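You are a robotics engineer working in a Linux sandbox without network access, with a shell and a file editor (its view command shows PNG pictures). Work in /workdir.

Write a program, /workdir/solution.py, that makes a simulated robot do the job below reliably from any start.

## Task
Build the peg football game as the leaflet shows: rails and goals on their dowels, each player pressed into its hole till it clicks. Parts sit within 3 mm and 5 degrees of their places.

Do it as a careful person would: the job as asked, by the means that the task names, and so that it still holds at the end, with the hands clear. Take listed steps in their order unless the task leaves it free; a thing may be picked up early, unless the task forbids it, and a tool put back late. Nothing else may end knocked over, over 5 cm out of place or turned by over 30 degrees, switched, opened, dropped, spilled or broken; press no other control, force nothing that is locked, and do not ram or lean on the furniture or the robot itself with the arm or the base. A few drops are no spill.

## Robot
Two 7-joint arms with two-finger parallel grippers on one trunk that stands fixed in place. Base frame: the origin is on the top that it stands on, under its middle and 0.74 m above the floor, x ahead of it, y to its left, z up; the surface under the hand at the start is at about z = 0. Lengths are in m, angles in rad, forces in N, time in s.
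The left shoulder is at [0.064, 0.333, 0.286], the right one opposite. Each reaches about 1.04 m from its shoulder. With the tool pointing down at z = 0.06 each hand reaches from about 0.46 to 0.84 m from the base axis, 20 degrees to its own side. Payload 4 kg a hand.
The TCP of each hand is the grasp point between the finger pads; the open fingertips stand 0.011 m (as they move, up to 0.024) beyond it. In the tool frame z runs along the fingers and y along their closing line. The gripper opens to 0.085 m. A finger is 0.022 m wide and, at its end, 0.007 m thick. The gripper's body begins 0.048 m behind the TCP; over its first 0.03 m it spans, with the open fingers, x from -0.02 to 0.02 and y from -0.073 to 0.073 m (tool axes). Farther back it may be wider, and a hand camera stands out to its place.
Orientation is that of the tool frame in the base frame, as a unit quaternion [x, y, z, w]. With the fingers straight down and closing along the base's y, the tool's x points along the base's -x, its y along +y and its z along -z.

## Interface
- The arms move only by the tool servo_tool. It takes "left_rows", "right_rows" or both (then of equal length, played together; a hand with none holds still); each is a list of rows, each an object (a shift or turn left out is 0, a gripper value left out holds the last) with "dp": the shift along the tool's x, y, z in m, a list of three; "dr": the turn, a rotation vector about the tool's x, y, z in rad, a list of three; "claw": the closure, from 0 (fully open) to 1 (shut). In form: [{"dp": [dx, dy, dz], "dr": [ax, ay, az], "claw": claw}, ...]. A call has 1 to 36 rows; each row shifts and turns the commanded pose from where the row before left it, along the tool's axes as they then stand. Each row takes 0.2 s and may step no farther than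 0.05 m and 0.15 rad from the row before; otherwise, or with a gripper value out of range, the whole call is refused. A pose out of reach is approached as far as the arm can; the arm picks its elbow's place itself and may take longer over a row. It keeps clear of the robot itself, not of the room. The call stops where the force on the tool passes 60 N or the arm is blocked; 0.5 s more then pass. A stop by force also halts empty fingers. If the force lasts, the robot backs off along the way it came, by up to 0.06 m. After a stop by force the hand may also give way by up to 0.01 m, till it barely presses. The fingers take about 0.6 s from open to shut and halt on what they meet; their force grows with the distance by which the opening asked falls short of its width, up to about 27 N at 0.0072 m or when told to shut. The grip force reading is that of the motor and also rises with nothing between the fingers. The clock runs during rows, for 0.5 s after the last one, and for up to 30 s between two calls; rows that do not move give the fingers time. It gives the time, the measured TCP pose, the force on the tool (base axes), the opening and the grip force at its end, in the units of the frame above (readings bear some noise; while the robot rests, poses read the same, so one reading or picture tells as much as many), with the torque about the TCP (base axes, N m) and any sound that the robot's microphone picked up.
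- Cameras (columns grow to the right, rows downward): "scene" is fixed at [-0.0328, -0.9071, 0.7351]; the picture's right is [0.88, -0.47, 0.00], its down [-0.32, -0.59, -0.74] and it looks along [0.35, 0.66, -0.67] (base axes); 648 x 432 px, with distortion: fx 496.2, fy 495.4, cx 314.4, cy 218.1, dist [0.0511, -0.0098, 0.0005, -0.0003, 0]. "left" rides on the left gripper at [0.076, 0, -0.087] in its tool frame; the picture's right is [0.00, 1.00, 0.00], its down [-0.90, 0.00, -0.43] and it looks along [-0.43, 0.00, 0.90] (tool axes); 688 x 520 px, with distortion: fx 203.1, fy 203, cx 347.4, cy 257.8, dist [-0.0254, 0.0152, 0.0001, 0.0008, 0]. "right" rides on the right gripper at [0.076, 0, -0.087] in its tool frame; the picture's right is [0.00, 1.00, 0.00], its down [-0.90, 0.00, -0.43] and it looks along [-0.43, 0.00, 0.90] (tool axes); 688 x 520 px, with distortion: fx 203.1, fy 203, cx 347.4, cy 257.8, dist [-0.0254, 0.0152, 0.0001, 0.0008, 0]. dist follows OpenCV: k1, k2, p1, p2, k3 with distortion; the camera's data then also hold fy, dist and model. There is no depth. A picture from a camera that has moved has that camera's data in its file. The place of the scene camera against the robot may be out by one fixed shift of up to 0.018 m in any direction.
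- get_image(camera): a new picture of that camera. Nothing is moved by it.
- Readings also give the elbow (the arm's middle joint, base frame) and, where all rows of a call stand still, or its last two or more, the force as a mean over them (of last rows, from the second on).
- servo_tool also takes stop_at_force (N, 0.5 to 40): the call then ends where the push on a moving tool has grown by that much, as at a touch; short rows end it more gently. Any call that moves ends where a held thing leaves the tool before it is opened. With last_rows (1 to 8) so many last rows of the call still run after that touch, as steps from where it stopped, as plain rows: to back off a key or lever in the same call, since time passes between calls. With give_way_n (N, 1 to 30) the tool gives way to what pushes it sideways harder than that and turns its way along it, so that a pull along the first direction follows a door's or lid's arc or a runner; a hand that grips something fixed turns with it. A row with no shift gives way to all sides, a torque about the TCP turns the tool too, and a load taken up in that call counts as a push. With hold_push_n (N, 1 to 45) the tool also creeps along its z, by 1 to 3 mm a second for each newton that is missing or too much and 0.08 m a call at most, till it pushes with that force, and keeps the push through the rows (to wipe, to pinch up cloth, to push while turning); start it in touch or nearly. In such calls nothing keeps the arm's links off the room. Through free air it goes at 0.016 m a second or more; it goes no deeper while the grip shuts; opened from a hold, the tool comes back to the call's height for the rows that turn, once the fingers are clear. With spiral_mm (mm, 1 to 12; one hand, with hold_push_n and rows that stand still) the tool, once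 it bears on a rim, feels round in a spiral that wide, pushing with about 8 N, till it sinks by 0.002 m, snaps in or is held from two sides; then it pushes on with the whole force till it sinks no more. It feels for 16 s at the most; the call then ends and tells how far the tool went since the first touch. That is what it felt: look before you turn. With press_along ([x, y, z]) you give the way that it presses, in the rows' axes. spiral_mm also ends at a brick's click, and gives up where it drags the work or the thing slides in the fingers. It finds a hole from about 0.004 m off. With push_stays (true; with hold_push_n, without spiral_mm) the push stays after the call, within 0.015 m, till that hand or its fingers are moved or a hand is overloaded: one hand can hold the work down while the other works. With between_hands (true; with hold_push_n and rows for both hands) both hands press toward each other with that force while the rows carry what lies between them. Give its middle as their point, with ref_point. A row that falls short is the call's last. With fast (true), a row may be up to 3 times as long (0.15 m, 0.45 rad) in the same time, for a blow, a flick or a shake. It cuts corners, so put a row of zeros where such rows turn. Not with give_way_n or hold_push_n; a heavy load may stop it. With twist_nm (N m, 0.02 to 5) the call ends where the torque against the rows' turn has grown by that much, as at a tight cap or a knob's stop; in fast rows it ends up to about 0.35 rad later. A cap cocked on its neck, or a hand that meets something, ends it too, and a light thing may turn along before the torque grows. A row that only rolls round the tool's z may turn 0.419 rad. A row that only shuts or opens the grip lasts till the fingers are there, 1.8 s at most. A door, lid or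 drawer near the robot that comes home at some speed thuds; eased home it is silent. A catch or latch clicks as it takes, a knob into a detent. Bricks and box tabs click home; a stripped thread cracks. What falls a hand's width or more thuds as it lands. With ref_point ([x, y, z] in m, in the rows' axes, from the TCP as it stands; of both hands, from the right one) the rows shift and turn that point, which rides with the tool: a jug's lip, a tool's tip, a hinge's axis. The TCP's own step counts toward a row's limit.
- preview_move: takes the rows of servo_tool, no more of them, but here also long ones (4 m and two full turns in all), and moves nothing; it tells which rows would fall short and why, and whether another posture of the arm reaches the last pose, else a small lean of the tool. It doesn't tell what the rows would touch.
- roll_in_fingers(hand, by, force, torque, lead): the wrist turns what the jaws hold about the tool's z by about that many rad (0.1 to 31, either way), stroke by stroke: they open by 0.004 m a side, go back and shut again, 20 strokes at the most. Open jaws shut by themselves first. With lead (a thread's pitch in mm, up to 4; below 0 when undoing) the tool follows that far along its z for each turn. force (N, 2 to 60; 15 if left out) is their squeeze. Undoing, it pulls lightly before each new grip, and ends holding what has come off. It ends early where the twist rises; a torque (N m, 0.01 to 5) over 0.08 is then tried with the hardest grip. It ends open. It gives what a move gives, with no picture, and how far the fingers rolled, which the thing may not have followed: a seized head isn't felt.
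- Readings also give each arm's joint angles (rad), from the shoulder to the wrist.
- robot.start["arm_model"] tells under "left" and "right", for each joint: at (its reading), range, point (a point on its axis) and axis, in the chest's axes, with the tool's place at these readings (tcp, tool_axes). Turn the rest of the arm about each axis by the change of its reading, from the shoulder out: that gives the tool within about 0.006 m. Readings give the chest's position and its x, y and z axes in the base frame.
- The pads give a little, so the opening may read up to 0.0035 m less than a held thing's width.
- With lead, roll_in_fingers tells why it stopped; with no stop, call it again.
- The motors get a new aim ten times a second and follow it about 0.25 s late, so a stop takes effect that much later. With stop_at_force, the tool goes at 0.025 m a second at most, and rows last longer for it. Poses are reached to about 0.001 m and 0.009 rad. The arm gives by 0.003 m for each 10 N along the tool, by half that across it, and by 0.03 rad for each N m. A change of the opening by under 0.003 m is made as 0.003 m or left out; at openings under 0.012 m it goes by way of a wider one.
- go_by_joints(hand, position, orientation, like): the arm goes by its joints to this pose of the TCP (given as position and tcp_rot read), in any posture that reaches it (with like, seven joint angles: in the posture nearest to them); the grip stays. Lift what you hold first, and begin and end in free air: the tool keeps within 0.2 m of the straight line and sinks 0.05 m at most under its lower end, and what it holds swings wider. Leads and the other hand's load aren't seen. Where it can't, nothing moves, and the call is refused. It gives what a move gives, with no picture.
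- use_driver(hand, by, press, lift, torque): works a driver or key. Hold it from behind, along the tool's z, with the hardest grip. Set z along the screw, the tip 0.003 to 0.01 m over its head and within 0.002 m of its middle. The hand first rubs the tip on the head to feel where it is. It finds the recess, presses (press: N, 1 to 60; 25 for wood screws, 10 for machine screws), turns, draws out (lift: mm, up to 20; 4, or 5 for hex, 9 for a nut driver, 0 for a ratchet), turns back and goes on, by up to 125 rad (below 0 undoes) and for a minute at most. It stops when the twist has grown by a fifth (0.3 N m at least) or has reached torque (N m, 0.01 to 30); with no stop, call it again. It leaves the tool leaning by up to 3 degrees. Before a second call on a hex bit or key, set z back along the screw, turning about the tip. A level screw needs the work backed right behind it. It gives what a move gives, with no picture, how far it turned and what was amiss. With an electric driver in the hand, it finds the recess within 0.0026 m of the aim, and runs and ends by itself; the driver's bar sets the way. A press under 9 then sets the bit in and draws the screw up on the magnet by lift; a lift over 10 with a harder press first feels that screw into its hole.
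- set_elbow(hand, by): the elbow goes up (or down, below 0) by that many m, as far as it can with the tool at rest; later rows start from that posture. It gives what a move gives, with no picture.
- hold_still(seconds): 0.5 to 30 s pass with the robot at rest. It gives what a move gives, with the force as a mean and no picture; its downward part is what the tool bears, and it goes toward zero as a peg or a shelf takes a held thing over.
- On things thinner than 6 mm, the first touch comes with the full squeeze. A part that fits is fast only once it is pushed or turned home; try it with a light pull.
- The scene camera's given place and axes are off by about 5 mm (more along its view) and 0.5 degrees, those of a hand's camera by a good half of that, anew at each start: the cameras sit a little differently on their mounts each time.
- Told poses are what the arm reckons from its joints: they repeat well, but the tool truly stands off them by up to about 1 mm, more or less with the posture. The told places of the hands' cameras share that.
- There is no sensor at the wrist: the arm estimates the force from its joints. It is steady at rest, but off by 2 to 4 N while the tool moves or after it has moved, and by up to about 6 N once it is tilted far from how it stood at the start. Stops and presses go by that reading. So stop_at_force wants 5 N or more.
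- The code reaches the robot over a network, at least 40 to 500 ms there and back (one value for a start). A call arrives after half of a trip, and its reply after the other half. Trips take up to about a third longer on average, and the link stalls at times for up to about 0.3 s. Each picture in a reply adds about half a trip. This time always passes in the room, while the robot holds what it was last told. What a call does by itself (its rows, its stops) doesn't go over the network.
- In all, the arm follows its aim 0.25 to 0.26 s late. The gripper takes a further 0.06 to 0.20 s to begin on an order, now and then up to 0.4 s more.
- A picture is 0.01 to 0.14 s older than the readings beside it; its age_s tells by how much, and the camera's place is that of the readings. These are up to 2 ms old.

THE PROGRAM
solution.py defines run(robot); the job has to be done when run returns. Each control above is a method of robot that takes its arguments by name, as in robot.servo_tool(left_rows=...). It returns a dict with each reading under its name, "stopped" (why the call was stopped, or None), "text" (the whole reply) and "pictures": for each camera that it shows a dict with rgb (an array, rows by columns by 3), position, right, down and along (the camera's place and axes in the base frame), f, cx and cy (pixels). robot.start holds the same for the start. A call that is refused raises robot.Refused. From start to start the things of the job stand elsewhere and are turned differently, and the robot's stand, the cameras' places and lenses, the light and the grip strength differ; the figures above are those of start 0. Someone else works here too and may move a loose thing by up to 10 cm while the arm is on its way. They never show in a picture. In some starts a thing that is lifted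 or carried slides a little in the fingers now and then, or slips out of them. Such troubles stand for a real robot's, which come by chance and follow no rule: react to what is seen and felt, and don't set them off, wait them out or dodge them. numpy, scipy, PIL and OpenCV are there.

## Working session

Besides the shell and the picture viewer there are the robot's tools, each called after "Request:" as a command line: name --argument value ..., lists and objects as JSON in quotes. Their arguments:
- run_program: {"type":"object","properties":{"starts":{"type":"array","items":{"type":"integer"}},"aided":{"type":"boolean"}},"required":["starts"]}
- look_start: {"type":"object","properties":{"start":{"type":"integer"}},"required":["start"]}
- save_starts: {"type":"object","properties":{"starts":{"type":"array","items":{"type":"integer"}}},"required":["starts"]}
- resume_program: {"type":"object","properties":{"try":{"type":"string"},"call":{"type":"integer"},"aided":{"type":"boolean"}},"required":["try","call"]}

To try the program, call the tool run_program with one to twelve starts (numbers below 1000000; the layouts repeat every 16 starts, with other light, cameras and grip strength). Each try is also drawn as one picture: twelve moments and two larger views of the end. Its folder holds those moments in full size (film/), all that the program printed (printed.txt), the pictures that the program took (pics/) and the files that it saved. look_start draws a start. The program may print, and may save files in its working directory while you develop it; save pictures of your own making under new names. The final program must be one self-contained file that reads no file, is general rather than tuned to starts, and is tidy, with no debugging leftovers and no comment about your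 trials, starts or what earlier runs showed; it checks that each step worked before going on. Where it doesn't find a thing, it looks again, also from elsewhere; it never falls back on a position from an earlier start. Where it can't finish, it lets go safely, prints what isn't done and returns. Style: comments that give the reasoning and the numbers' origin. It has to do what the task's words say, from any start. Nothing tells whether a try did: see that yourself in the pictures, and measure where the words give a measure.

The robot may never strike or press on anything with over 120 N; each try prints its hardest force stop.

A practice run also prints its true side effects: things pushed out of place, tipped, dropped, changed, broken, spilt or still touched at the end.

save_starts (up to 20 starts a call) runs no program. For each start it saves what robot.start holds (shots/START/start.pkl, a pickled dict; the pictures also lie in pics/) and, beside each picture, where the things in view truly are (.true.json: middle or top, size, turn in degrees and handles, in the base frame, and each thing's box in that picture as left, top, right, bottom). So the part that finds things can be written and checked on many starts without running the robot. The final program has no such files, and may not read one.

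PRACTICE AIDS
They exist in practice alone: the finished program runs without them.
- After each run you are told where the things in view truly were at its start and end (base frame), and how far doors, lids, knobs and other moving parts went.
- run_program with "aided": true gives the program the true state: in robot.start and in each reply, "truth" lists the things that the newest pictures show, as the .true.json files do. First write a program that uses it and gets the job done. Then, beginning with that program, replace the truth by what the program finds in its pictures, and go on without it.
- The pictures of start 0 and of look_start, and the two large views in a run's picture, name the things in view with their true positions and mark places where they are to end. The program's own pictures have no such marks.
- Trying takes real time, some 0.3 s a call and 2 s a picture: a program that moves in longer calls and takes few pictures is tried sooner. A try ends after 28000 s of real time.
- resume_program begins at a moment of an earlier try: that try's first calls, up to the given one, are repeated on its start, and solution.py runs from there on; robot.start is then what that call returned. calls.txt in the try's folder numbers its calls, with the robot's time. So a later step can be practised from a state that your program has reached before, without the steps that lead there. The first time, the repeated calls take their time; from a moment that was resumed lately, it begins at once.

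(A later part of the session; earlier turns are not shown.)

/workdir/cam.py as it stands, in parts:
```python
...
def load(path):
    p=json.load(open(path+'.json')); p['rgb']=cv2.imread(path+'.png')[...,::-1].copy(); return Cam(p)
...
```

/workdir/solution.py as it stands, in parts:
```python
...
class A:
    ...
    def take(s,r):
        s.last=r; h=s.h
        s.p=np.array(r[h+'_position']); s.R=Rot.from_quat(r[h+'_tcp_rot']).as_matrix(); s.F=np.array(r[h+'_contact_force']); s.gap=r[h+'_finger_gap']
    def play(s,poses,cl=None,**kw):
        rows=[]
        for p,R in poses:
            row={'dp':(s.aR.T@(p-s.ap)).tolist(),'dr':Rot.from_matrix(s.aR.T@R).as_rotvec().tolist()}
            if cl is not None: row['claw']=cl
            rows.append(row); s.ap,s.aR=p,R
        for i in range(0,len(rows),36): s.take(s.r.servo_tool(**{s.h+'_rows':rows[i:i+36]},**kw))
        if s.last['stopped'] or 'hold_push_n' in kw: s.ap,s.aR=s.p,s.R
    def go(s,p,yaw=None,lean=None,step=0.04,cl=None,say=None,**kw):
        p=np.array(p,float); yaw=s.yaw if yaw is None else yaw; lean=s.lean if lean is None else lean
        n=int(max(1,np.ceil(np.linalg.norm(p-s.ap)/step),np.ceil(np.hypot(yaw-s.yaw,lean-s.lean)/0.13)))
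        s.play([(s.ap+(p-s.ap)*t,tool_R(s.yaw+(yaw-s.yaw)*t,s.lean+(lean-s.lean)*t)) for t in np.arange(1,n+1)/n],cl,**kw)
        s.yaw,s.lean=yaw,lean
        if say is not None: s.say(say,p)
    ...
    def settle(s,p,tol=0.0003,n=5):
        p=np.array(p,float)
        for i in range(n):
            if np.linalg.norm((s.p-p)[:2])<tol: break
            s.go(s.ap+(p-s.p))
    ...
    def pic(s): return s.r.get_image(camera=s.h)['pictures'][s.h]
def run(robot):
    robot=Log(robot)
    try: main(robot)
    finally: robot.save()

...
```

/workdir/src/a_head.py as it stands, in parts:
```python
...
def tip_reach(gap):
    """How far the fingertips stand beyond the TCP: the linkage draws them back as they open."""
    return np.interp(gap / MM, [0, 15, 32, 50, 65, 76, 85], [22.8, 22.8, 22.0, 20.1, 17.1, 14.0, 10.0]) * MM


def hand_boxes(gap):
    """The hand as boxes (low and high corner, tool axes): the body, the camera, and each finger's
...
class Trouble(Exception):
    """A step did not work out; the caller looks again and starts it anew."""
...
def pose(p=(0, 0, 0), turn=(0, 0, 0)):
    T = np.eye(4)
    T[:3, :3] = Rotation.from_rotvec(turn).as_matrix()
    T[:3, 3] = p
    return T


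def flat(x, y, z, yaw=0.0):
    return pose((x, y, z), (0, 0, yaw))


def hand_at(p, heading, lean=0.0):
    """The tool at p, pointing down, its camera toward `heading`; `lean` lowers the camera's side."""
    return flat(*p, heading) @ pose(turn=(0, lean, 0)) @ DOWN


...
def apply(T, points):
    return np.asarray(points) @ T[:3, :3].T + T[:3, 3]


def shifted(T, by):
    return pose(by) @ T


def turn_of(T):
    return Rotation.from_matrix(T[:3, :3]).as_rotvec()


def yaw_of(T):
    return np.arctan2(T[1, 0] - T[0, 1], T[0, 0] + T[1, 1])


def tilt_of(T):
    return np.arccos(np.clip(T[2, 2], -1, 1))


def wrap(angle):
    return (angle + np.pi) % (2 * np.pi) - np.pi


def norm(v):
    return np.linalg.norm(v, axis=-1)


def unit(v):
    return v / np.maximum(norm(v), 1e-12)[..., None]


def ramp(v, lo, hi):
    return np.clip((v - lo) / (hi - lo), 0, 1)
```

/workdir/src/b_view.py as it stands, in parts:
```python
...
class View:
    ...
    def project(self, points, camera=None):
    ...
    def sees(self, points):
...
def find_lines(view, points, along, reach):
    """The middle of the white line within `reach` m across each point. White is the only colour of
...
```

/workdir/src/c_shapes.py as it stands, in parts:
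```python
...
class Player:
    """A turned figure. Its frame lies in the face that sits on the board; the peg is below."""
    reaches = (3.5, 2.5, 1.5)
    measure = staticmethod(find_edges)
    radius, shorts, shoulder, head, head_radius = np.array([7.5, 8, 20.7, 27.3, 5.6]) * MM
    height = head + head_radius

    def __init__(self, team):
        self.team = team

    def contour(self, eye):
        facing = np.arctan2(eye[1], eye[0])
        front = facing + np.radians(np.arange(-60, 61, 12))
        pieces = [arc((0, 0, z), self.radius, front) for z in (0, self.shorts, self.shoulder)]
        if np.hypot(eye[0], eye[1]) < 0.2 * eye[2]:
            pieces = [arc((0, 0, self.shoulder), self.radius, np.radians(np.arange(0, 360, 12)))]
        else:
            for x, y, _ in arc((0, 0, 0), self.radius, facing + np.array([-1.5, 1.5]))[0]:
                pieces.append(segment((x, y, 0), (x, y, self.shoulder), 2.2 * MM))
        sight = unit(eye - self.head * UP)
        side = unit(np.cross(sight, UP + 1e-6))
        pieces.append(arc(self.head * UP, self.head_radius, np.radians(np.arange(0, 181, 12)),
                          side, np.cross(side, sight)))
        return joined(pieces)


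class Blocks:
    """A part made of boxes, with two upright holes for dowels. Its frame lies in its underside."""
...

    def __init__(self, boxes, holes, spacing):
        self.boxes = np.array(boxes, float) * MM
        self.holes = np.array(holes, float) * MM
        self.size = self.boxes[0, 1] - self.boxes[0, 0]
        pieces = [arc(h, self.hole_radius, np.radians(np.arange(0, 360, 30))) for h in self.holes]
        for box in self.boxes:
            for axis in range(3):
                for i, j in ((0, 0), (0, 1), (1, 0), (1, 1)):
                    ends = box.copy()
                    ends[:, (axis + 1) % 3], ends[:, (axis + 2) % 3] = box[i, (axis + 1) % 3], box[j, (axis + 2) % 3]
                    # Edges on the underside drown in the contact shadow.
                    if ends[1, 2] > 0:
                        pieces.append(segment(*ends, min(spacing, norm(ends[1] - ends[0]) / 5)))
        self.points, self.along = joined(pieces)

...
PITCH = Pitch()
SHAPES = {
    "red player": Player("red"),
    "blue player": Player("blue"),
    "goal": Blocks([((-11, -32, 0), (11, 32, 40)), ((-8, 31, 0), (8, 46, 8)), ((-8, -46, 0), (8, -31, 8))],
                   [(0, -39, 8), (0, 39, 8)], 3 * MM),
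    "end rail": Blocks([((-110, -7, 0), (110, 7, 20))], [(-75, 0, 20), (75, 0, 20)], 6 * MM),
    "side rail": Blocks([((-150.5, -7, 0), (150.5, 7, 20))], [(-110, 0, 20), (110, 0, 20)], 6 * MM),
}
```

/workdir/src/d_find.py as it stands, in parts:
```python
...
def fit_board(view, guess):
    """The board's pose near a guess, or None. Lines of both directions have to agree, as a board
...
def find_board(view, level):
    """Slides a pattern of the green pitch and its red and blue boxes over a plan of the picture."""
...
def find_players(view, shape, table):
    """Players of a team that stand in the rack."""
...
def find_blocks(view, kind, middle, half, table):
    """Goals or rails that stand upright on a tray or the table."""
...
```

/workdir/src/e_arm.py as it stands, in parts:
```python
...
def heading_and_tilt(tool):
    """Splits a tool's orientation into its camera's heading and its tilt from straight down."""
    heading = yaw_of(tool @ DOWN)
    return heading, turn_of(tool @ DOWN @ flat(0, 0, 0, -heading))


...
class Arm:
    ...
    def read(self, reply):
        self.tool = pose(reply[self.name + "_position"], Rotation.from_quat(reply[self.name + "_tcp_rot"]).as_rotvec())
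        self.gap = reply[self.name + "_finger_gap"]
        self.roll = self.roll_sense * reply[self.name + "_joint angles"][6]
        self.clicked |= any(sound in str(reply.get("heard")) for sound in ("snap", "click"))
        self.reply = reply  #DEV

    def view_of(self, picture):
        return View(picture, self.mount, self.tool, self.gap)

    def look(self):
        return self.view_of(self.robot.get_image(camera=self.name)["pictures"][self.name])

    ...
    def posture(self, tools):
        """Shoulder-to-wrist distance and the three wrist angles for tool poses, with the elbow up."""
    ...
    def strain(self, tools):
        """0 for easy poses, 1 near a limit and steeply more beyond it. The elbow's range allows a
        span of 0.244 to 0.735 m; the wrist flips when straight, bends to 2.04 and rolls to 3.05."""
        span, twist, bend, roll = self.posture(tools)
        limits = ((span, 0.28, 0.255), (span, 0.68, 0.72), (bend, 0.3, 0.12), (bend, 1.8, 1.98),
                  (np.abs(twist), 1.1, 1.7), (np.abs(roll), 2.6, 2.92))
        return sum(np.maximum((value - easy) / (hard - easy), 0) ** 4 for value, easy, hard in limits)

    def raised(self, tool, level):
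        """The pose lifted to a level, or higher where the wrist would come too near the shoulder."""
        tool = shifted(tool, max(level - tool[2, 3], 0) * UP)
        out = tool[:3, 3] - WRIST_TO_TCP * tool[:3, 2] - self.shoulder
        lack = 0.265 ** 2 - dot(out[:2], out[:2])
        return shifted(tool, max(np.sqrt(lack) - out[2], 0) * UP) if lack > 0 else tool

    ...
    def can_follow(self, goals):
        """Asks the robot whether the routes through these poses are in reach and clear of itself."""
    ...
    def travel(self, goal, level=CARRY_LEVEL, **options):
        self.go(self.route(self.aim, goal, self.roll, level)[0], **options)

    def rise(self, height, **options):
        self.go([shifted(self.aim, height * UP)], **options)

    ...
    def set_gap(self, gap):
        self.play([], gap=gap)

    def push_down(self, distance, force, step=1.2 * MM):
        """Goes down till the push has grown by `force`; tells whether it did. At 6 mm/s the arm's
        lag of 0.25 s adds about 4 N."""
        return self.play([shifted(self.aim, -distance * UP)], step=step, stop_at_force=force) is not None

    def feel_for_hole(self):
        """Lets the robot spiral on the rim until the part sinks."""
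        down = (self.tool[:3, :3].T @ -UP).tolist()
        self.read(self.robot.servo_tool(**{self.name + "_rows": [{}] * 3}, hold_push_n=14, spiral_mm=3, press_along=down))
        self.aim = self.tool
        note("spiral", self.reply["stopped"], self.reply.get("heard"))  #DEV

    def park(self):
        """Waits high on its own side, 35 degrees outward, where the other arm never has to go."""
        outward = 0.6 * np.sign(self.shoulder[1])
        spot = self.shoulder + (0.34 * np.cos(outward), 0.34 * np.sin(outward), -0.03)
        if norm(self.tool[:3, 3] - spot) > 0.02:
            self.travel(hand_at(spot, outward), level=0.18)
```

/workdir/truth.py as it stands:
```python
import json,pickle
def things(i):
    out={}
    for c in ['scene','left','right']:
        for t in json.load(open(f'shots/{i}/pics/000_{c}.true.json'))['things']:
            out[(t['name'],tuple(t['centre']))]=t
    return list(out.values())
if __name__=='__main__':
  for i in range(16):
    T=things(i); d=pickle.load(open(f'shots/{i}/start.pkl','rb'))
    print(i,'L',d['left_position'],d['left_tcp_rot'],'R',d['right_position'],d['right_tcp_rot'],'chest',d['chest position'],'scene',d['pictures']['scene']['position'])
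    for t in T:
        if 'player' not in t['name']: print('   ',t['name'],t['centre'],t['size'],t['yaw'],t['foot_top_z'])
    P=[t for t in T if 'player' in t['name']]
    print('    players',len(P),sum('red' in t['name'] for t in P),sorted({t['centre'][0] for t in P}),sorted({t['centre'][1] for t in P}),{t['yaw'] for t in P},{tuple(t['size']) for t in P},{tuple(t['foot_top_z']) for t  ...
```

```bash
cd /workdir && python3 - <<'E'
p='src/c_shapes.py'; s=open(p).read()
s=s.replace('''    def __init__(self, team):
        self.team = team
''','''    def __init__(self, team):
        self.team = team
        self.joints = np.array([[0, 0, -ENGAGE]])
        self.tops = np.array([[0, 0, self.height]])
        self.turns = np.radians(np.arange(0, 360, 15))
        self.balls = np.array([[0, 0, z, 7.5] for z in (7, 16, 25.4)]) * MM
''')
s=s.replace('''    """A turned figure. Its frame lies in the face that sits on the board; the peg is below."""''','''    """A turned figure. Its frame lies in the face that sits on the board; the peg is below.
    Every part has `joints` (the points that meet the board first), `tops` (where to press it),
    `turns` (that leave it the same) and `balls` (x, y, z, radius; they stand for it as an obstacle)."""''')
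s=s.replace('''    def __init__(self, boxes, holes, spacing):
        self.boxes = np.array(boxes, float) * MM
        self.holes = np.array(holes, float) * MM
''','''    def __init__(self, boxes, holes, spacing, tops, turns):
        self.boxes = np.array(boxes, float) * MM
        self.holes = np.array(holes, float) * MM
        self.joints, self.tops, self.turns = self.holes * (1, 1, 0), np.array(tops) * MM, turns
        self.balls = np.array([(x, y, hi[2] - 4 * MM, 4 * MM) for lo, hi in self.boxes
                               for x in np.linspace(lo[0] + 4 * MM, hi[0] - 4 * MM, int((hi - lo)[0] / 0.012) + 1)
                               for y in np.linspace(lo[1] + 4 * MM, hi[1] - 4 * MM, int((hi - lo)[1] / 0.012) + 1)])
''')
a=s.index('    "goal": Blocks(')
s=s[:a]+'''    "goal": Blocks([((-11, -32, 0), (11, 32, 40)), ((-8, 31, 0), (8, 46, 8)), ((-8, -46, 0), (8, -31, 8))],
                   [(0, -39, 8), (0, 39, 8)], 3 * MM, [(0, 0, 40)], [0]),
    "end rail": Blocks([((-110, -7, 0), (110, 7, 20))], [(-75, 0, 20), (75, 0, 20)], 6 * MM,
                       [(-75, 0, 20), (75, 0, 20)], [0, np.pi]),
    "side rail": Blocks([((-150.5, -7, 0), (150.5, 7, 20))], [(-110, 0, 20), (110, 0, 20)], 6 * MM,
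                        [(-110, 0, 20), (110, 0, 20)], [0, np.pi]),
}
'''
open(p,'w').write(s)
E
cat > src/f_plan.py <<'E'


# ------------------------------------------------------------------------------------------------
# Choosing hand and grip
# ------------------------------------------------------------------------------------------------
CAMERA_AHEAD = 76 * MM
CAMERA_BOX = np.array([(0.02, -0.046, -0.125), (0.1, 0.046, -0.072)])
LEANS = np.radians([0, 8, 15, 22, 30, -10, -20, -30])      # an upright tool cannot work near its shoulder
IMPOSSIBLE = 30.0


def corners(boxes):
    picks = np.array([(i, j, k) for i in (0, 1) for j in (0, 1) for k in (0, 1)])
    return np.concatenate([np.where(picks, hi, lo) for lo, hi in boxes])


class Grip:
    """The tool's pose in a part's frame. The pads' middle line goes through `middle`, and their
    lowest corner stays `floor` above the part's base. `opening` is the gap on the way in and out."""

    def __init__(self, middle, floor, width, opening, heading, lean, cost=0.0):
        along = (middle[2] - floor - FINGER_HALF * abs(np.sin(lean))) / np.cos(lean)
        self.tool = hand_at(middle, heading, lean) @ pose((0, 0, along - tip_reach(width)))
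        self.width, self.opening = width, opening
        self.cost = cost + 4 * lean ** 2


def grips_for(kind):
    """All grips leave room for 4 mm of slip before the fingers land on the board or a goal's tabs."""
    if "player" in kind:
        return [Grip(np.array([0, 0, 13]) * MM, 4 * MM, 15 * MM, 30 * MM, 0, lean) for lean in LEANS]
    if kind == "goal":
        return [Grip(np.array([0, 0, 30]) * MM, 14 * MM, 64 * MM, 80 * MM, heading, lean, 0.3 * (heading == 0))
                for heading in (0, np.pi) for lean in LEANS]
    # A rail is best taken in its middle, but a seated goal bars the middle of an end rail.
    return [Grip(np.array([x, 0, 13]) * MM, floor * MM, 14 * MM, opening * MM, 0, lean, abs(x) / 60 + cost)
            for x in (0, -30, 30, -50, 50, -62, 62, -80, 80) for lean in LEANS
            for floor, opening, cost in ((4, 28, 0), (10, 22, 1))]


class Room:
    """What the hand has to keep clear of: the parts (as balls), the mast, and the leaflet's stand,
    which leans back by 30 degrees from just behind the farthest thing on the table."""

    def __init__(self, balls, farthest):
        self.balls, self.farthest = balls, farthest

    def crowding(self, tools, gap):
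        """0 for poses with 6 mm to spare all round, 2 at 2 mm, and steeply more when nearer."""
        boxes = np.concatenate([hand_boxes(gap), CAMERA_BOX[None]])
        outline = np.einsum("nij,pj->npi", tools[:, :3, :3], corners(boxes)) + tools[:, None, :3, 3]
        beyond = (outline[..., 0] - np.tan(np.pi / 6) * outline[..., 2]).max(1) - self.farthest
        cost = 3 * ramp(beyond, -0.03, 0.0) ** 2 + 300 * np.maximum(beyond, 0)
        cost += 3 * np.maximum(1 - (norm(outline[..., :2]).min(1) - 0.04) / 0.03, 0) ** 2
        near = self.balls[norm(self.balls[:, None, :3] - tools[:, :3, 3]).min(1) < 0.13]
        if len(near):
            local = np.einsum("nji,nbj->nbi", tools[:, :3, :3], near[:, :3] - tools[:, None, :3, 3])[:, :, None]
            outside = np.maximum(boxes[:, 0] - local, local - boxes[:, 1])
            spare = (norm(np.maximum(outside, 0)) + np.minimum(outside.max(-1), 0)).min(2) - near[:, 3]
            cost += 2 * np.maximum((6 * MM - spare.min(1)) / (4 * MM), 0) ** 4
        return cost


def pose_costs(arm, room, tools, gap):
    """Cost of working at each pose, coming straight down to it from the carrying level."""
    tools = np.array(tools)
    above = np.array([arm.raised(T, CARRY_LEVEL) for T in tools])
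    cost = np.maximum(arm.strain(tools), arm.strain(above)) + 0.04 * arm.posture(tools)[3] ** 2
    open_ = cost < IMPOSSIBLE
    if open_.any():
        cost[open_] += np.maximum(room.crowding(tools[open_], gap), room.crowding(pose(0.015 * UP) @ tools[open_], gap))
    return cost


def best_turn(arm, room, shape, T, held, gap):
    """Among the turns that leave a part the same, the one that is easiest for a grip: cost and pose."""
    turned = [T @ flat(0, 0, 0, turn) for turn in shape.turns]
    costs = pose_costs(arm, room, [part @ held for part in turned], gap)
    return costs.min(), turned[int(costs.argmin())]
E
cat > src/g_job.py <<'E'


# ------------------------------------------------------------------------------------------------
# The job
# ------------------------------------------------------------------------------------------------
def calibrate(views, boards):
    """The camera's place on its mount, from the pitch's lines in pictures of several poses; also the
    board's pose and the lines' typical miss in pixels. The spreads are those of the data sheet."""
    marks = []
    for view, board in zip(views, boards):
        points = apply(board, PITCH.points)
        good, uv, n = find_lines(view, points, PITCH.along @ board[:3, :3].T, 2 * MM)
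        good &= view.sees(points) & (np.abs(dot(view.project(points) - uv, n)) < 0.9)
        marks.append((view, PITCH.points[good], uv[good], n[good]))

    def board_at(x):
        return flat(boards[0][0, 3] + x[6], boards[0][1, 3] + x[7], BOARD_TOP + x[8], yaw_of(boards[0]) + x[9])

    def misses(x):
        mount = pose(x[:3], x[3:6])
        return np.concatenate([dot(view.project(apply(board_at(x), points), view.told @ mount) - uv, n)
                               for view, points, uv, n in marks] + [x[:3] / 0.003, x[3:6] / 0.005, [x[8] / 0.0002]])

    best = least_squares(misses, np.zeros(10), loss="soft_l1", f_scale=0.3, x_scale=1e-3)
    note("mount", best.x[:3] / MM, np.degrees(best.x[3:6]), best.x[8] / MM, np.percentile(np.abs(best.fun), [50, 90]))  #DEV
    return pose(best.x[:3], best.x[3:6]), board_at(best.x), np.percentile(np.abs(best.fun), 90)


class Part:
    """A loose part: its kind, its pose when last seen, and how often taking it has failed."""

    def __init__(self, kind, T):
        self.kind, self.shape, self.T, self.failures = kind, SHAPES[kind], T, 0


class Place:
    """A place on the board, as a pose in the board's frame."""

    def __init__(self, kind, x, y, turn):
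        self.kind, self.shape, self.seat = kind, SHAPES[kind], flat(x * MM, y * MM, 0, turn)
        self.name = f"the {kind} at ({x:g}, {y:g}) mm on the board"
        self.filled = self.done = False


class Builder:
    def __init__(self, robot):
        self.robot = robot
        self.arms = [Arm(robot, "right"), Arm(robot, "left")]
        self.arm = None                     # the one at work; the other is parked
        self.board = None
        self.loose = []
        self.places = [Place(kind, *spot) for kind, spots in STEPS for spot in spots]

    # ---- knowing where things are ----

    def room(self, but=None):
        things = [(part.shape, part.T) for part in self.loose if part is not but]
        things += [(place.shape, self.board @ place.seat) for place in self.places if place.filled and place is not but]
        balls = [np.column_stack([apply(T, shape.balls[:, :3]), shape.balls[:, 3]]) for shape, T in things]
        balls = np.concatenate(balls + [np.zeros((0, 4))])
        edge = apply(self.board, corners([(np.append(-BOARD_HALF, 0), np.append(BOARD_HALF, 0))]))[:, 0].max()
        self.farthest = max(getattr(self, "farthest", 0), edge + 0.01, balls[:, 0].max(initial=0))
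        return Room(balls, self.farthest)

    def take_stock(self, view, kinds):
        """Adds the loose parts that a picture shows to those known."""
        for kind in kinds:
            shape = SHAPES[kind]
            found = find_players(view, shape, 0) if "player" in kind else find_blocks(view, kind, view.eye, 0.3, 0)
            for best in found:
                spot = best.T[:3, 3]
                on_board = np.all(np.abs(apply(inv(self.board), spot)[:2]) < BOARD_HALF)
                known = any(part.kind == kind and norm(part.T[:3, 3] - spot) < 0.02 for part in self.loose)
                if best.share > 0.65 and norm((spot - view.eye)[:2]) < 0.8 * view.eye[2] and not on_board and not known:
                    self.loose.append(Part(kind, best.T))
                    note("found", kind, spot / MM, round(np.degrees(yaw_of(best.T))), round(best.share, 2))  #DEV

    def use(self, arm):
        if arm is not self.arm:
            for other in self.arms:
                if other is not arm:
                    other.park()
            self.arm = arm

    def sweep(self):
        """Pictures of the whole table, from three directions about each shoulder."""
        for arm in sorted(self.arms, key=lambda a: a is not self.arm):
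            for azimuth in np.array([0.0, -0.75, 0.75]) * np.sign(arm.shoulder[1]):
                self.use(arm)
                spot = arm.shoulder + (0.26 * np.cos(azimuth), 0.26 * np.sin(azimuth), -0.07)
                arm.travel(hand_at(spot, azimuth), gap=FULL_GAP)
                yield arm.look()

    def find_the_board(self, views):
        for view in views:
            board = find_board(view, BOARD_TOP)
            if board is not None:
                self.board = board
                return True
        return False

    def board_in(self, view):
        """Measures the board anew; someone may have moved it."""
        board = fit_board(view, self.board)
        if board is None:
            raise Trouble("the board is not where it was")
        self.board = board
        return board

    def calibrate(self, arm):
        """Pictures of the board from three headings tell the camera's sideways place on the hand;
        two heights and the board's known level tell the rest."""
        self.use(arm)
        views, boards = [], []
        middle = self.board[:3, 3]
        out = unit((middle - arm.shoulder) * (1, 1, 0))
        azimuth = np.arctan2(out[1], out[0])
        for turn, along, height in ((1.6, 0.03, 0.15), (0, -0.03, 0.19), (0, 0, 0.1), (-1.6, 0.03, 0.15)):
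            spot = middle + along * out + height * UP
            arm.travel(arm.raised(hand_at(spot, azimuth + turn), 0), gap=FULL_GAP)
            views.append(arm.look())
            boards.append(self.board_in(views[-1]))
        mount, board, miss = calibrate(views, boards)
        if miss > 0.8:
            raise Trouble("the board moved while it was measured")
        arm.mount, arm.calibrated, self.board = mount, True, board

    # ---- taking a part ----

    def choose(self, place):
        """The hand, part and grip that best reach both the part and the place."""
        options = []
        parts = [part for part in self.loose if part.kind == place.kind]
        rooms = [self.room(part) for part in parts]
        room = self.room()
        for arm in self.arms:
            for grip in grips_for(place.kind):
                put_cost, seat = best_turn(arm, room, place.shape, self.board @ place.seat, grip.tool, grip.opening)
                if put_cost > IMPOSSIBLE:
                    continue
                for part, others in zip(parts, rooms):
                    take_cost, T = best_turn(arm, others, part.shape, part.T, grip.tool, grip.opening)
                    cost = grip.cost + put_cost + take_cost + 0.7 * (arm is not self.arm) + 2 * part.failures
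                    if take_cost < IMPOSSIBLE:
                        options.append((cost, arm, grip, part, T, seat))
        for cost, arm, grip, part, T, seat in sorted(options, key=lambda option: option[0])[:12]:
            self.use(arm)
            if arm.can_follow([T @ grip.tool, seat @ grip.tool]):
                note("plan", place.name, arm.name, round(cost, 2), T[:3, 3] / MM, "grip", grip.tool[:3, 3] / MM, np.degrees(tilt_of(grip.tool @ DOWN)).round(), "headings", np.degrees([yaw_of(T @ grip.tool @ DOWN), yaw_of(seat @ grip.tool @ DOWN)]).round())  #DEV
                part.T = T
                return part, grip, inv(self.board) @ seat
        raise Trouble(f"no grip reaches both a {place.kind} and its place")

    def look_from_above(self, tool):
        """A picture for a working pose, best with the camera right over the work: with the picture
        from the pose itself, that gives two directions about 35 degrees apart."""
        arm, (heading, _) = self.arm, heading_and_tilt(tool)
        level = flat(tool[0, 3], tool[1, 3], CARRY_LEVEL, heading)
        shifts = ((-CAMERA_AHEAD, 0, 0), (-0.04, 0.06, 0), (-0.04, -0.06, 0), (0, 0.07, 0), (0, -0.07, 0), (0, 0, 0))
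        poses = np.array([arm.raised(hand_at(apply(level, s), heading), 0) for s in shifts])
        costs = arm.strain(poses) + self.room().crowding(poses, arm.gap) + 0.1 * np.arange(len(poses))
        costs += 15 * (poses[:, 2, 3] - CARRY_LEVEL) + 3 * ramp(norm(poses[:, :2, 3] - arm.shoulder[:2]), 0.2, 0.15)
        return poses[int(costs.argmin())]

    def take(self, part, grip):
        """Grips a part and lifts it; returns its pose in the tool's frame."""
        arm, shape = self.arm, part.shape
        player = "player" in part.kind
        arm.travel(self.look_from_above(part.T @ grip.tool), gap=grip.opening)
        above = arm.look()
        best = fit([above], shape, part.T, (0.005, 0.005, 0, 0, 0, 0 if player else 0.05), (7, 4, 2.5, 1.5))
        note("above", (best.T[:3, 3] - part.T[:3, 3]) / MM, round(best.share, 2), best.count)  #DEV
        if best.share < 0.6:
            self.loose.remove(part)
            raise Trouble(f"the {part.kind} is not where it was")
        part.T = best.T
        if part.kind == "goal" and not net_is_behind(above, part.T):
            part.T = part.T @ flat(0, 0, 0, np.pi)
            raise Trouble("the goal faces the other way")
        tool = part.T @ grip.tool
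        arm.travel(shifted(tool, 0.03 * UP))
        if arm.play([tool], step=0.008):
            raise Trouble("the fingers met something")
        best = fit([above, arm.look()], shape, part.T, (0.002, 0.002, 0.001, 0, 0, 0 if player else 0.02), (2.5, 1.5))
        note("both", (best.T[:3, 3] - part.T[:3, 3]) / MM, round(best.share, 2), best.count, best.T[:3, 3] / MM)  #DEV
        if best.share < 0.5:
            arm.rise(0.05)
            raise Trouble(f"the {part.kind} moved")
        part.T = best.T
        arm.settle(part.T @ grip.tool, np.zeros((1, 3)), 0.6 * MM)
        arm.set_gap(0)
        held = inv(arm.tool) @ part.T
        note("gripped", arm.gap / MM, arm.reply[arm.name + "_contact_force"], held[:3, 3] / MM)  #DEV
        if abs(arm.gap - grip.width) > 3.5 * MM:
            arm.set_gap(grip.opening)
            arm.rise(0.05)
            raise Trouble("the fingers closed on nothing")
        self.loose.remove(part)
        arm.rise(0.016, step=0.004)
        # The closing fingers have centred the part and squared it to their pads.
        held[1, 3] = 0
        return pose(held[:3, 3]) @ pose(turn=turn_of(inv(grip.tool)))

    # ---- putting it in ----

    def in_hand(self, view, shape, held):
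        """The held part's pose in the tool's frame. It can shift along the pads and turn between them."""
        tool = self.arm.tool
        best = fit([view], shape, tool @ held, (1.5 * MM, 0.4 * MM, 0.5 * MM, 0.005, 0.03, 0.005))
        change = inv(tool @ held) @ best.T  #DEV
        note("in hand", change[:3, 3] / MM, np.degrees(turn_of(change)), round(best.share, 2), best.count, self.arm.gap / MM)  #DEV
        return inv(tool) @ best.T

    def put(self, place, seat, grip, held):
        arm, shape = self.arm, place.shape
        arm.travel(arm.raised(self.board @ seat @ inv(held), CARRY_LEVEL))
        self.board_in(arm.look())
        arm.go([shifted(self.board @ seat @ inv(held), (ENGAGE + 5 * MM) * UP)], step=0.02)
        for attempt in range(4):
            view = arm.look()
            held = self.in_hand(view, shape, held)
            home = self.board_in(view) @ seat @ inv(held)
            arm.settle(shifted(home, (ENGAGE + 2 * MM) * UP), apply(held, shape.joints))
            arm.clicked = False
            stopped = arm.push_down(ENGAGE + 4 * MM, 6)
            left = (arm.tool[:3, 3] - home[:3, 3])
            note("stage 1", stopped, left / MM, arm.reply[arm.name + "_contact_force"], arm.clicked)  #DEV
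            if left[2] > ENGAGE - 2.5 * MM and attempt >= 1:
                arm.feel_for_hole()
                left = (arm.tool[:3, 3] - home[:3, 3])
                note("after spiral", left / MM)  #DEV
            if left[2] < ENGAGE - 2.5 * MM:
                break
            arm.go([shifted(home, (ENGAGE + 3 * MM) * UP)])
        else:
            note("NOT IN")  #DEV
        arm.push_down(max(left[2], 0) + 8 * MM, 14)
        note("stage 2", (arm.tool[:3, 3] - home[:3, 3]) / MM, arm.reply[arm.name + "_contact_force"], arm.clicked)  #DEV
        arm.set_gap(grip.opening)
        place.filled = True
        self.height_left(arm.look(), place, seat)
        arm.rise(0.04)
        if not arm.clicked:
            self.press(place)

    def height_left(self, view, place, seat):
        T = self.board_in(view) @ seat
        fits = [fit([view], place.shape, shifted(T, z * MM * UP), (0.3 * MM, 0.3 * MM, 3 * MM, 0.01, 0.03, 0.003)) for z in (0, 4, 8)]
        best = max(fits, key=lambda f: f.share)
        note("seat", (apply(inv(T) @ best.T, place.shape.tops) - place.shape.tops).ravel() / MM, round(best.share, 2), best.count)  #DEV

    def press(self, place):
        arm = self.arm
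        for top in place.shape.tops:
            spot = apply(self.board @ place.seat, top)
            tools, leans = [], []
            for lean in LEANS:
                for heading in np.radians(np.arange(0, 360, 15)):
                    edge = np.sign(lean) * (FINGER_HALF - MM) * (abs(lean) > 0.2)
                    tools.append(hand_at(spot, heading, lean) @ pose((-edge, 0, -tip_reach(0))))
                    leans.append(lean)
            costs = pose_costs(arm, self.room(place), tools, 0) + 8 * np.array(leans) ** 2
            costs += 0.1 * np.abs(wrap(np.array([yaw_of(T @ DOWN) for T in tools]) - yaw_of(arm.tool @ DOWN)))
            tool = tools[int(costs.argmin())]
            arm.travel(shifted(tool, 0.014 * UP), level=0.1, gap=0)
            arm.push_down(0.03, 30, 1.5 * MM)
            note("pressed", round(costs.min(), 2), (arm.tool[:3, 3] - tool[:3, 3]) / MM, arm.reply[arm.name + "_contact_force"], arm.clicked)  #DEV
            arm.rise(0.025)

    def fill(self, place):
        if not any(part.kind == place.kind for part in self.loose):
            for view in self.sweep():
                self.take_stock(view, list(SHAPES))
                if any(part.kind == place.kind for part in self.loose):
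                    break
        part, grip, seat = self.choose(place)
        if not self.arm.calibrated:
            self.calibrate(self.arm)
        held = self.take(part, grip)
        self.put(place, seat, grip, held)
        place.done = True

    def run(self):
        views = [arm.view_of(self.robot.start["pictures"][arm.name]) for arm in self.arms]
        if not self.find_the_board(views[::-1]) and not self.find_the_board(self.sweep()):
            return
        for view in views:
            self.take_stock(view, list(SHAPES))
        for place in self.places:
            for attempt in range(3):
                try:
                    self.fill(place)
                    break
                except Trouble as trouble:
                    print(f"{place.name}: {trouble}")
        for arm in self.arms:
            arm.park()


def run(robot):
    robot = Log(robot)  #DEV
    try:  #DEV
        Builder(robot).run()
    finally:  #DEV
        robot.save()  #DEV
E
cat >> src/d_find.py <<'E'


def net_is_behind(view, T):
    """Whether a goal's net lies toward its x."""
    return True if abs(yaw_of(T)) < np.pi / 2 else False
E
cat > src/z_dev.py <<'E'


import pickle, time
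np.set_printoptions(suppress=True, precision=2, linewidth=200)
CLOCK = [0, 0.0, 0]


def note(*a):
    print(f"[{CLOCK[0]} {CLOCK[1]:.0f}s p{CLOCK[2]}]", *a)


class Log:
    def __init__(s, robot):
        s._r = robot; s.start = robot.start; s.Refused = robot.Refused; s.items = [('start', {}, s._strip(robot.start))]

    def _strip(s, r):
        r = dict(r); r['pictures'] = {c: {k: v for k, v in p.items() if k != 'rgb'} for c, p in r.get('pictures', {}).items()}
        return r

    def __getattr__(s, n):
        f = getattr(s._r, n)

        def g(**k):
            r = f(**k); s.items.append((n, k, s._strip(r))); CLOCK[0] += 1; CLOCK[1] = r.get('time_s', CLOCK[1]); CLOCK[2] += n == 'get_image'
            if r.get('heard') and r['heard'] != 'snap': note('HEARD', r['heard'])
            return r
        return g

    def save(s):
        pickle.dump(s.items, open('log.pkl', 'wb'))
E
cat > build.py <<'E'
import glob,sys
final='final' in sys.argv
out=''
for f in sorted(glob.glob('src/*.py')):
    if final and 'z_dev' in f: continue
    for l in open(f):
        if final and l.rstrip().endswith('#DEV'): continue
        out+=l
if final: out=out.replace("def run(robot):\n        Builder","def run(robot):\n    Builder")
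open('solution.py','w').write(out); compile(out,'solution.py','exec'); print(len(out.splitlines()),'lines')
E
python3 build.py
cat > t_plan.py <<'E'
import pickle,sys,time
exec(open('solution.py').read())
from truth import things
NM={'short end rail':'end rail','long side rail':'side rail'}
class R:
    def preview_move(s,**k): return {'text':'ok'}
for i in map(int,sys.argv[1:]):
    R.start=pickle.load(open(f'shots/{i}/start.pkl','rb')); b=Builder(R()); TT=things(i)
    b.use=lambda arm:setattr(b,'arm',arm)
    for t in TT:
        if 'board' in t['name']: b.board=flat(*t['centre'][:2],0.022,np.radians(t['yaw']))
    for a in b.arms: b.take_stock(a.view_of(R.start['pictures'][a.name]),['red player','blue player']) if a.name=='right' else None
    for t in TT:
        k=NM.get(t['name'],t['name'])
        if 'board' not in k and 'player' not in k: b.loose.append(Part(k,flat(*t['centre'][:2],0.004,np.radians(t['yaw']))))
    print('=====',i,len(b.loose)); t0=time.time()
    for p in b.places:
        try:
            part,grip,seat=b.choose(p); b.loose.remove(part)
        except Trouble as e: print(e)
        p.filled=True
    print(time.time()-t0,b.farthest)
E
python3 t_plan.py 0 10 | grep -v found
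```

```text
1154 lines
===== 0 14
[0 0s p0] plan the red player at (-105, 0) mm on the board right 0.7 [ 311.81 -588.09   15.  ] grip [ 0.   0.  26.8] 0.0 headings [-45.   8.]
[0 0s p0] plan the red player at (-65, 55) mm on the board right 0.08 [ 311.8  -535.63   15.  ] grip [ 2.12  0.   28.11] 8.0 headings [-45.   8.]
[0 0s p0] plan the red player at (-45, 0) mm on the board right 0.0 [ 256.2 -588.1   15. ] grip [ 0.   0.  26.8] 0.0 headings [-60.  23.]
no grip reaches both a red player and its place
no grip reaches both a red player and its place
no grip reaches both a red player and its place
[0 0s p0] plan the blue player at (105, 0) mm on the board right 0.0 [ 311.99 -482.67   15.  ] grip [ 0.   0.  26.8] 0.0 headings [-30.  38.]
[0 0s p0] plan the blue player at (65, -55) mm on the board right 0.01 [ 256.18 -535.41   15.  ] grip [ 0.   0.  26.8] 0.0 headings [-45.  53.]
[0 0s p0] plan the blue player at (45, 0) mm on the board right 0.02 [ 312.03 -429.64   15.  ] grip [ 0.   0.  26.8] 0.0 headings [-15.  38.]
[0 0s p0] plan the blue player at (20, 55) mm on the board right 0.08 [ 256.14 -482.59   15.  ] grip [ 2.12  0.   28.11] 8.0 headings [-45.  53.]
[0 0s p0] plan the blue player at (-20, 55) mm on the board right 0.09 [ 256.21 -429.62   15.  ] grip [ 2.12  0.   28.11] 8.0 headings [-30.  53.]
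no grip reaches both a blue player and its place
[0 0s p0] plan the goal at (-137.5, 0) mm on the board right 0.36 [ 377. -510.    4.] grip [-0.37  0.   32.66] 8.0 headings [180.  98.]
[0 0s p0] plan the goal at (137.5, 0) mm on the board right 0.45 [ 437. -510.    4.] grip [-0.37  0.   32.66] 8.0 headings [180. -82.]
[0 0s p0] plan the end rail at (-158, 0) mm on the board right 1.14 [330.  33.   4.] grip [-59.88   0.    28.11] 8.0 headings [0. 8.]
[0 0s p0] plan the end rail at (158, 0) mm on the board right 1.16 [330.  85.   4.] grip [-59.88   0.    28.11] 8.0 headings [0. 8.]
[0 0s p0] plan the side rail at (0, -103) mm on the board right 0.15 [330. 134.   4.] grip [ 2.12  0.   28.11] 8.0 headings [ 0. 98.]
[0 0s p0] plan the side rail at (0, 103) mm on the board right 0.63 [330. 182.   4.] grip [ 6.57  0.   29.26] 22.0 headings [ 0. 98.]
3.7861733436584473 0.47650000000000003
===== 10 14
[0 0s p0] plan the red player at (-105, 0) mm on the board left 0.7 [ 265.69 -288.24   15.  ] grip [ 0.   0.  26.8] 0.0 headings [-75. -77.]
[0 0s p0] plan the red player at (-65, 55) mm on the board left 0.0 [ 319.08 -236.35   15.  ] grip [ 0.   0.  26.8] 0.0 headings [-60. -62.]
[0 0s p0] plan the red player at (-45, 0) mm on the board left 0.0 [ 319.26 -287.78   15.  ] grip [ 0.   0.  26.8] 0.0 headings [-60. -62.]
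no grip reaches both a red player and its place
no grip reaches both a red player and its place
no grip reaches both a red player and its place
[0 0s p0] plan the blue player at (105, 0) mm on the board left 0.0 [ 318.89 -134.45   15.  ] grip [ 0.   0.  26.8] 0.0 headings [-60. -47.]
[0 0s p0] plan the blue player at (65, -55) mm on the board left 0.0 [ 319.2  -185.68   15.  ] grip [ 0.   0.  26.8] 0.0 headings [-60. -47.]
[0 0s p0] plan the blue player at (45, 0) mm on the board left 0.0 [ 265.45 -236.98   15.  ] grip [ 0.   0.  26.8] 0.0 headings [-75. -47.]
[0 0s p0] plan the blue player at (20, 55) mm on the board left 0.0 [ 265.05 -134.64   15.  ] grip [ 0.   0.  26.8] 0.0 headings [-60. -47.]
[0 0s p0] plan the blue player at (-20, 55) mm on the board left 0.0 [ 265.26 -185.91   15.  ] grip [ 0.   0.  26.8] 0.0 headings [-75. -47.]
no grip reaches both a blue player and its place
[0 0s p0] plan the goal at (-137.5, 0) mm on the board left 0.25 [ 377. -210.    4.] grip [ 0.   0.  31.3] 0.0 headings [180.  -2.]
[0 0s p0] plan the goal at (137.5, 0) mm on the board left 1.09 [ 437. -210.    4.] grip [-0.37  0.   32.66] 8.0 headings [180. 178.]
[0 0s p0] plan the end rail at (-158, 0) mm on the board right 1.95 [294. 321.   4.] grip [62.   0.  26.8] 0.0 headings [176.  88.]
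[0 0s p0] plan the end rail at (158, 0) mm on the board left 2.49 [298. 373.   4.] grip [62.   0.  26.8] 0.0 headings [ -4. -92.]
[0 0s p0] plan the side rail at (0, -103) mm on the board left 0.11 [301. 422.   4.] grip [ 2.12  0.   28.11] 8.0 headings [-4. -2.]
[0 0s p0] plan the side rail at (0, 103) mm on the board left 0.09 [305. 470.   4.] grip [ 0.   0.  26.8] 0.0 headings [-4. -2.]
3.9183740615844727 0.4513524027842966
```

Request:
run_program --starts '[0]' --aided true

```text
start 0: the program ran to its end; ended at 656 s after 500 calls; force stops 0; side effects: none; picture: runs/007_start0/film.png
truly, at the start (base frame, m): football board middle [0.323, -0.206, 0.016], turned 98.0 degrees; long side rail middle [0.33, 0.182, 0.014], turned 0.0 degrees; short end rail middle [0.33, 0.085, 0.014], turned 0.0 degrees; goal middle [0.377, -0.51, 0.024], turned 0.0 degrees; long side rail middle [0.33, 0.134, 0.014], turned 0.0 degrees; short end rail middle [0.33, 0.033, 0.014], turned 0.0 degrees; goal middle [0.437, -0.51, 0.024], turned 0.0 degrees; red player middle [0.315, -0.588, 0.026], turned -90.0 degrees; red player middle [0.26, -0.588, 0.026], turned -90.0 degrees; red player middle [0.205, -0.536, 0.026], turned -90.0 degrees; red player middle [0.315, -0.536, 0.026], turned -90.0 degrees; red player middle [0.205, -0.432, 0.026], turned -90.0 degrees; red player middle [0.205, -0.484, 0.026], turned -90.0 degrees; blue player middle [0.26, -0.432, 0.026], turned -90.0 degrees; blue player middle [0.26, -0.536, 0.026], turned -90.0 degrees; blue player middle [0.315, -0.484, 0.026], turned -90.0 degrees
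truly, at the end (base frame, m): football board middle [0.323, -0.206, 0.016], turned 98.0 degrees; long side rail middle [0.222, -0.22, 0.031], turned 98.0 degrees; short end rail middle [0.301, -0.049, 0.031], turned 8.0 degrees; goal middle [0.363, -0.561, 0.024], turned -4.0 degrees; long side rail middle [0.426, -0.191, 0.031], turned 98.0 degrees; short end rail middle [0.346, -0.362, 0.031], turned 8.0 degrees; goal middle [0.304, -0.069, 0.041], turned 98.0 degrees; red player middle [0.338, -0.31, 0.033], turned -37.0 degrees; red player middle [0.33, -0.251, 0.037], turned -8.0 degrees; red player middle [0.376, -0.178, 0.037], turned -7.0 degrees; red player middle [0.278, -0.278, 0.033], turned -38.0 degrees; red player middle [0.387, -0.262, 0.033], turned -5.0 degrees; red player middle [0.205, -0.484, 0.026], turned -90.0 degrees; blue player middle [0.381, -0.217, 0.036], turned -7.0 degrees; blue player middle [0.317, -0.161, 0.033], turned -8.0 degrees; blue player middle [0.369, -0.134, 0.032], turned -7.0 degrees
459 589s p97] stage 1 True [0.54 0.68 6.21] [-0.2, -3.1, 0.5] False
[460 592s p97] stopped stopped in row 12 (right hand): the force on the tool changed by as much as was asked; the commanded pose now lies on the row's line, as far along as the tool got None
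[460 592s p97] stage 2 [0.54 0.98 0.51] [0.4, -1.1, 0.3] False
[462 593s p98] seat [ 0.06 -0.14  6.88  0.06 -0.41  6.26] 0.74 49
[465 600s p98] stopped stopped in row 19 (right hand): the force on the tool changed by as much as was asked; the commanded pose now lies on the row's line, as far along as the tool got None
[465 600s p98] pressed 0.16 [ 0.42  0.63 -0.55] [-0.3, 0.6, 1.5] False
[468 608s p98] stopped stopped in row 20 (right hand): the force on the tool changed by as much as was asked; the commanded pose now lies on the row's line, as far along as the tool got None
[468 608s p98] pressed 0.04 [-0.34  0.1  -0.35] [-0.5, -1.1, 1.4] False
[470 609s p98] plan the side rail at (0, 103) mm on the board right 0.63 [331.64 176.13   3.69] grip [ 6.57  0.   29.26] 22.0 headings [-0. 98.]
[472 613s p99] above [-2.77  5.2   0.  ] 0.98 105
[475 616s p100] both [0.75 0.28 1.22] 0.97 215 [329.62 181.61   4.91]
[476 617s p100] settled 1 0.6
[477 619s p100] gripped 14.1 [-1.3, -0.1, -0.2] [ 5.11  0.63 28.81]
[482 625s p102] in hand [ 0.77 -0.34 -0.36] [ 0.06 -1.63 -0.17] 0.86 86 14.1
[488 630s p102] settled 5 0.68
[489 632s p102] stopped stopped in row 9 (right hand): the force on the tool changed by as much as was asked; the commanded pose now lies on the row's line, as far along as the tool got None
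[489 632s p102] stage 1 True [-0.23  0.92  5.93] [-2.1, -1.5, 2.7] False
[490 635s p102] stopped stopped in row 10 (right hand): the force on the tool changed by as much as was asked; the commanded pose now lies on the row's line, as far along as the tool got None
[490 635s p102] stage 2 [-0.53  1.62 -0.27] [-1.6, 0.0, 3.2] False
[492 636s p103] seat [ 0.03 -0.18  0.87  0.03 -0.19  0.28] 0.78 91
[495 644s p103] stopped stopped in row 17 (right hand): the force on the tool changed by as much as was asked; the commanded pose now lies on the row's line, as far along as the tool got None
[495 644s p103] pressed 0.83 [2.43 0.29 0.06] [-0.2, 0.3, 2.1] False
[498 651s p103] stopped stopped in row 17 (right hand): the force on the tool changed by as much as was asked; the commanded pose now lies on the row's line, as far along as the tool got None
[498 651s p103] pressed 0.04 [-1.04  0.3  -0.23] [-0.8, -0.6, 2.0] False
```

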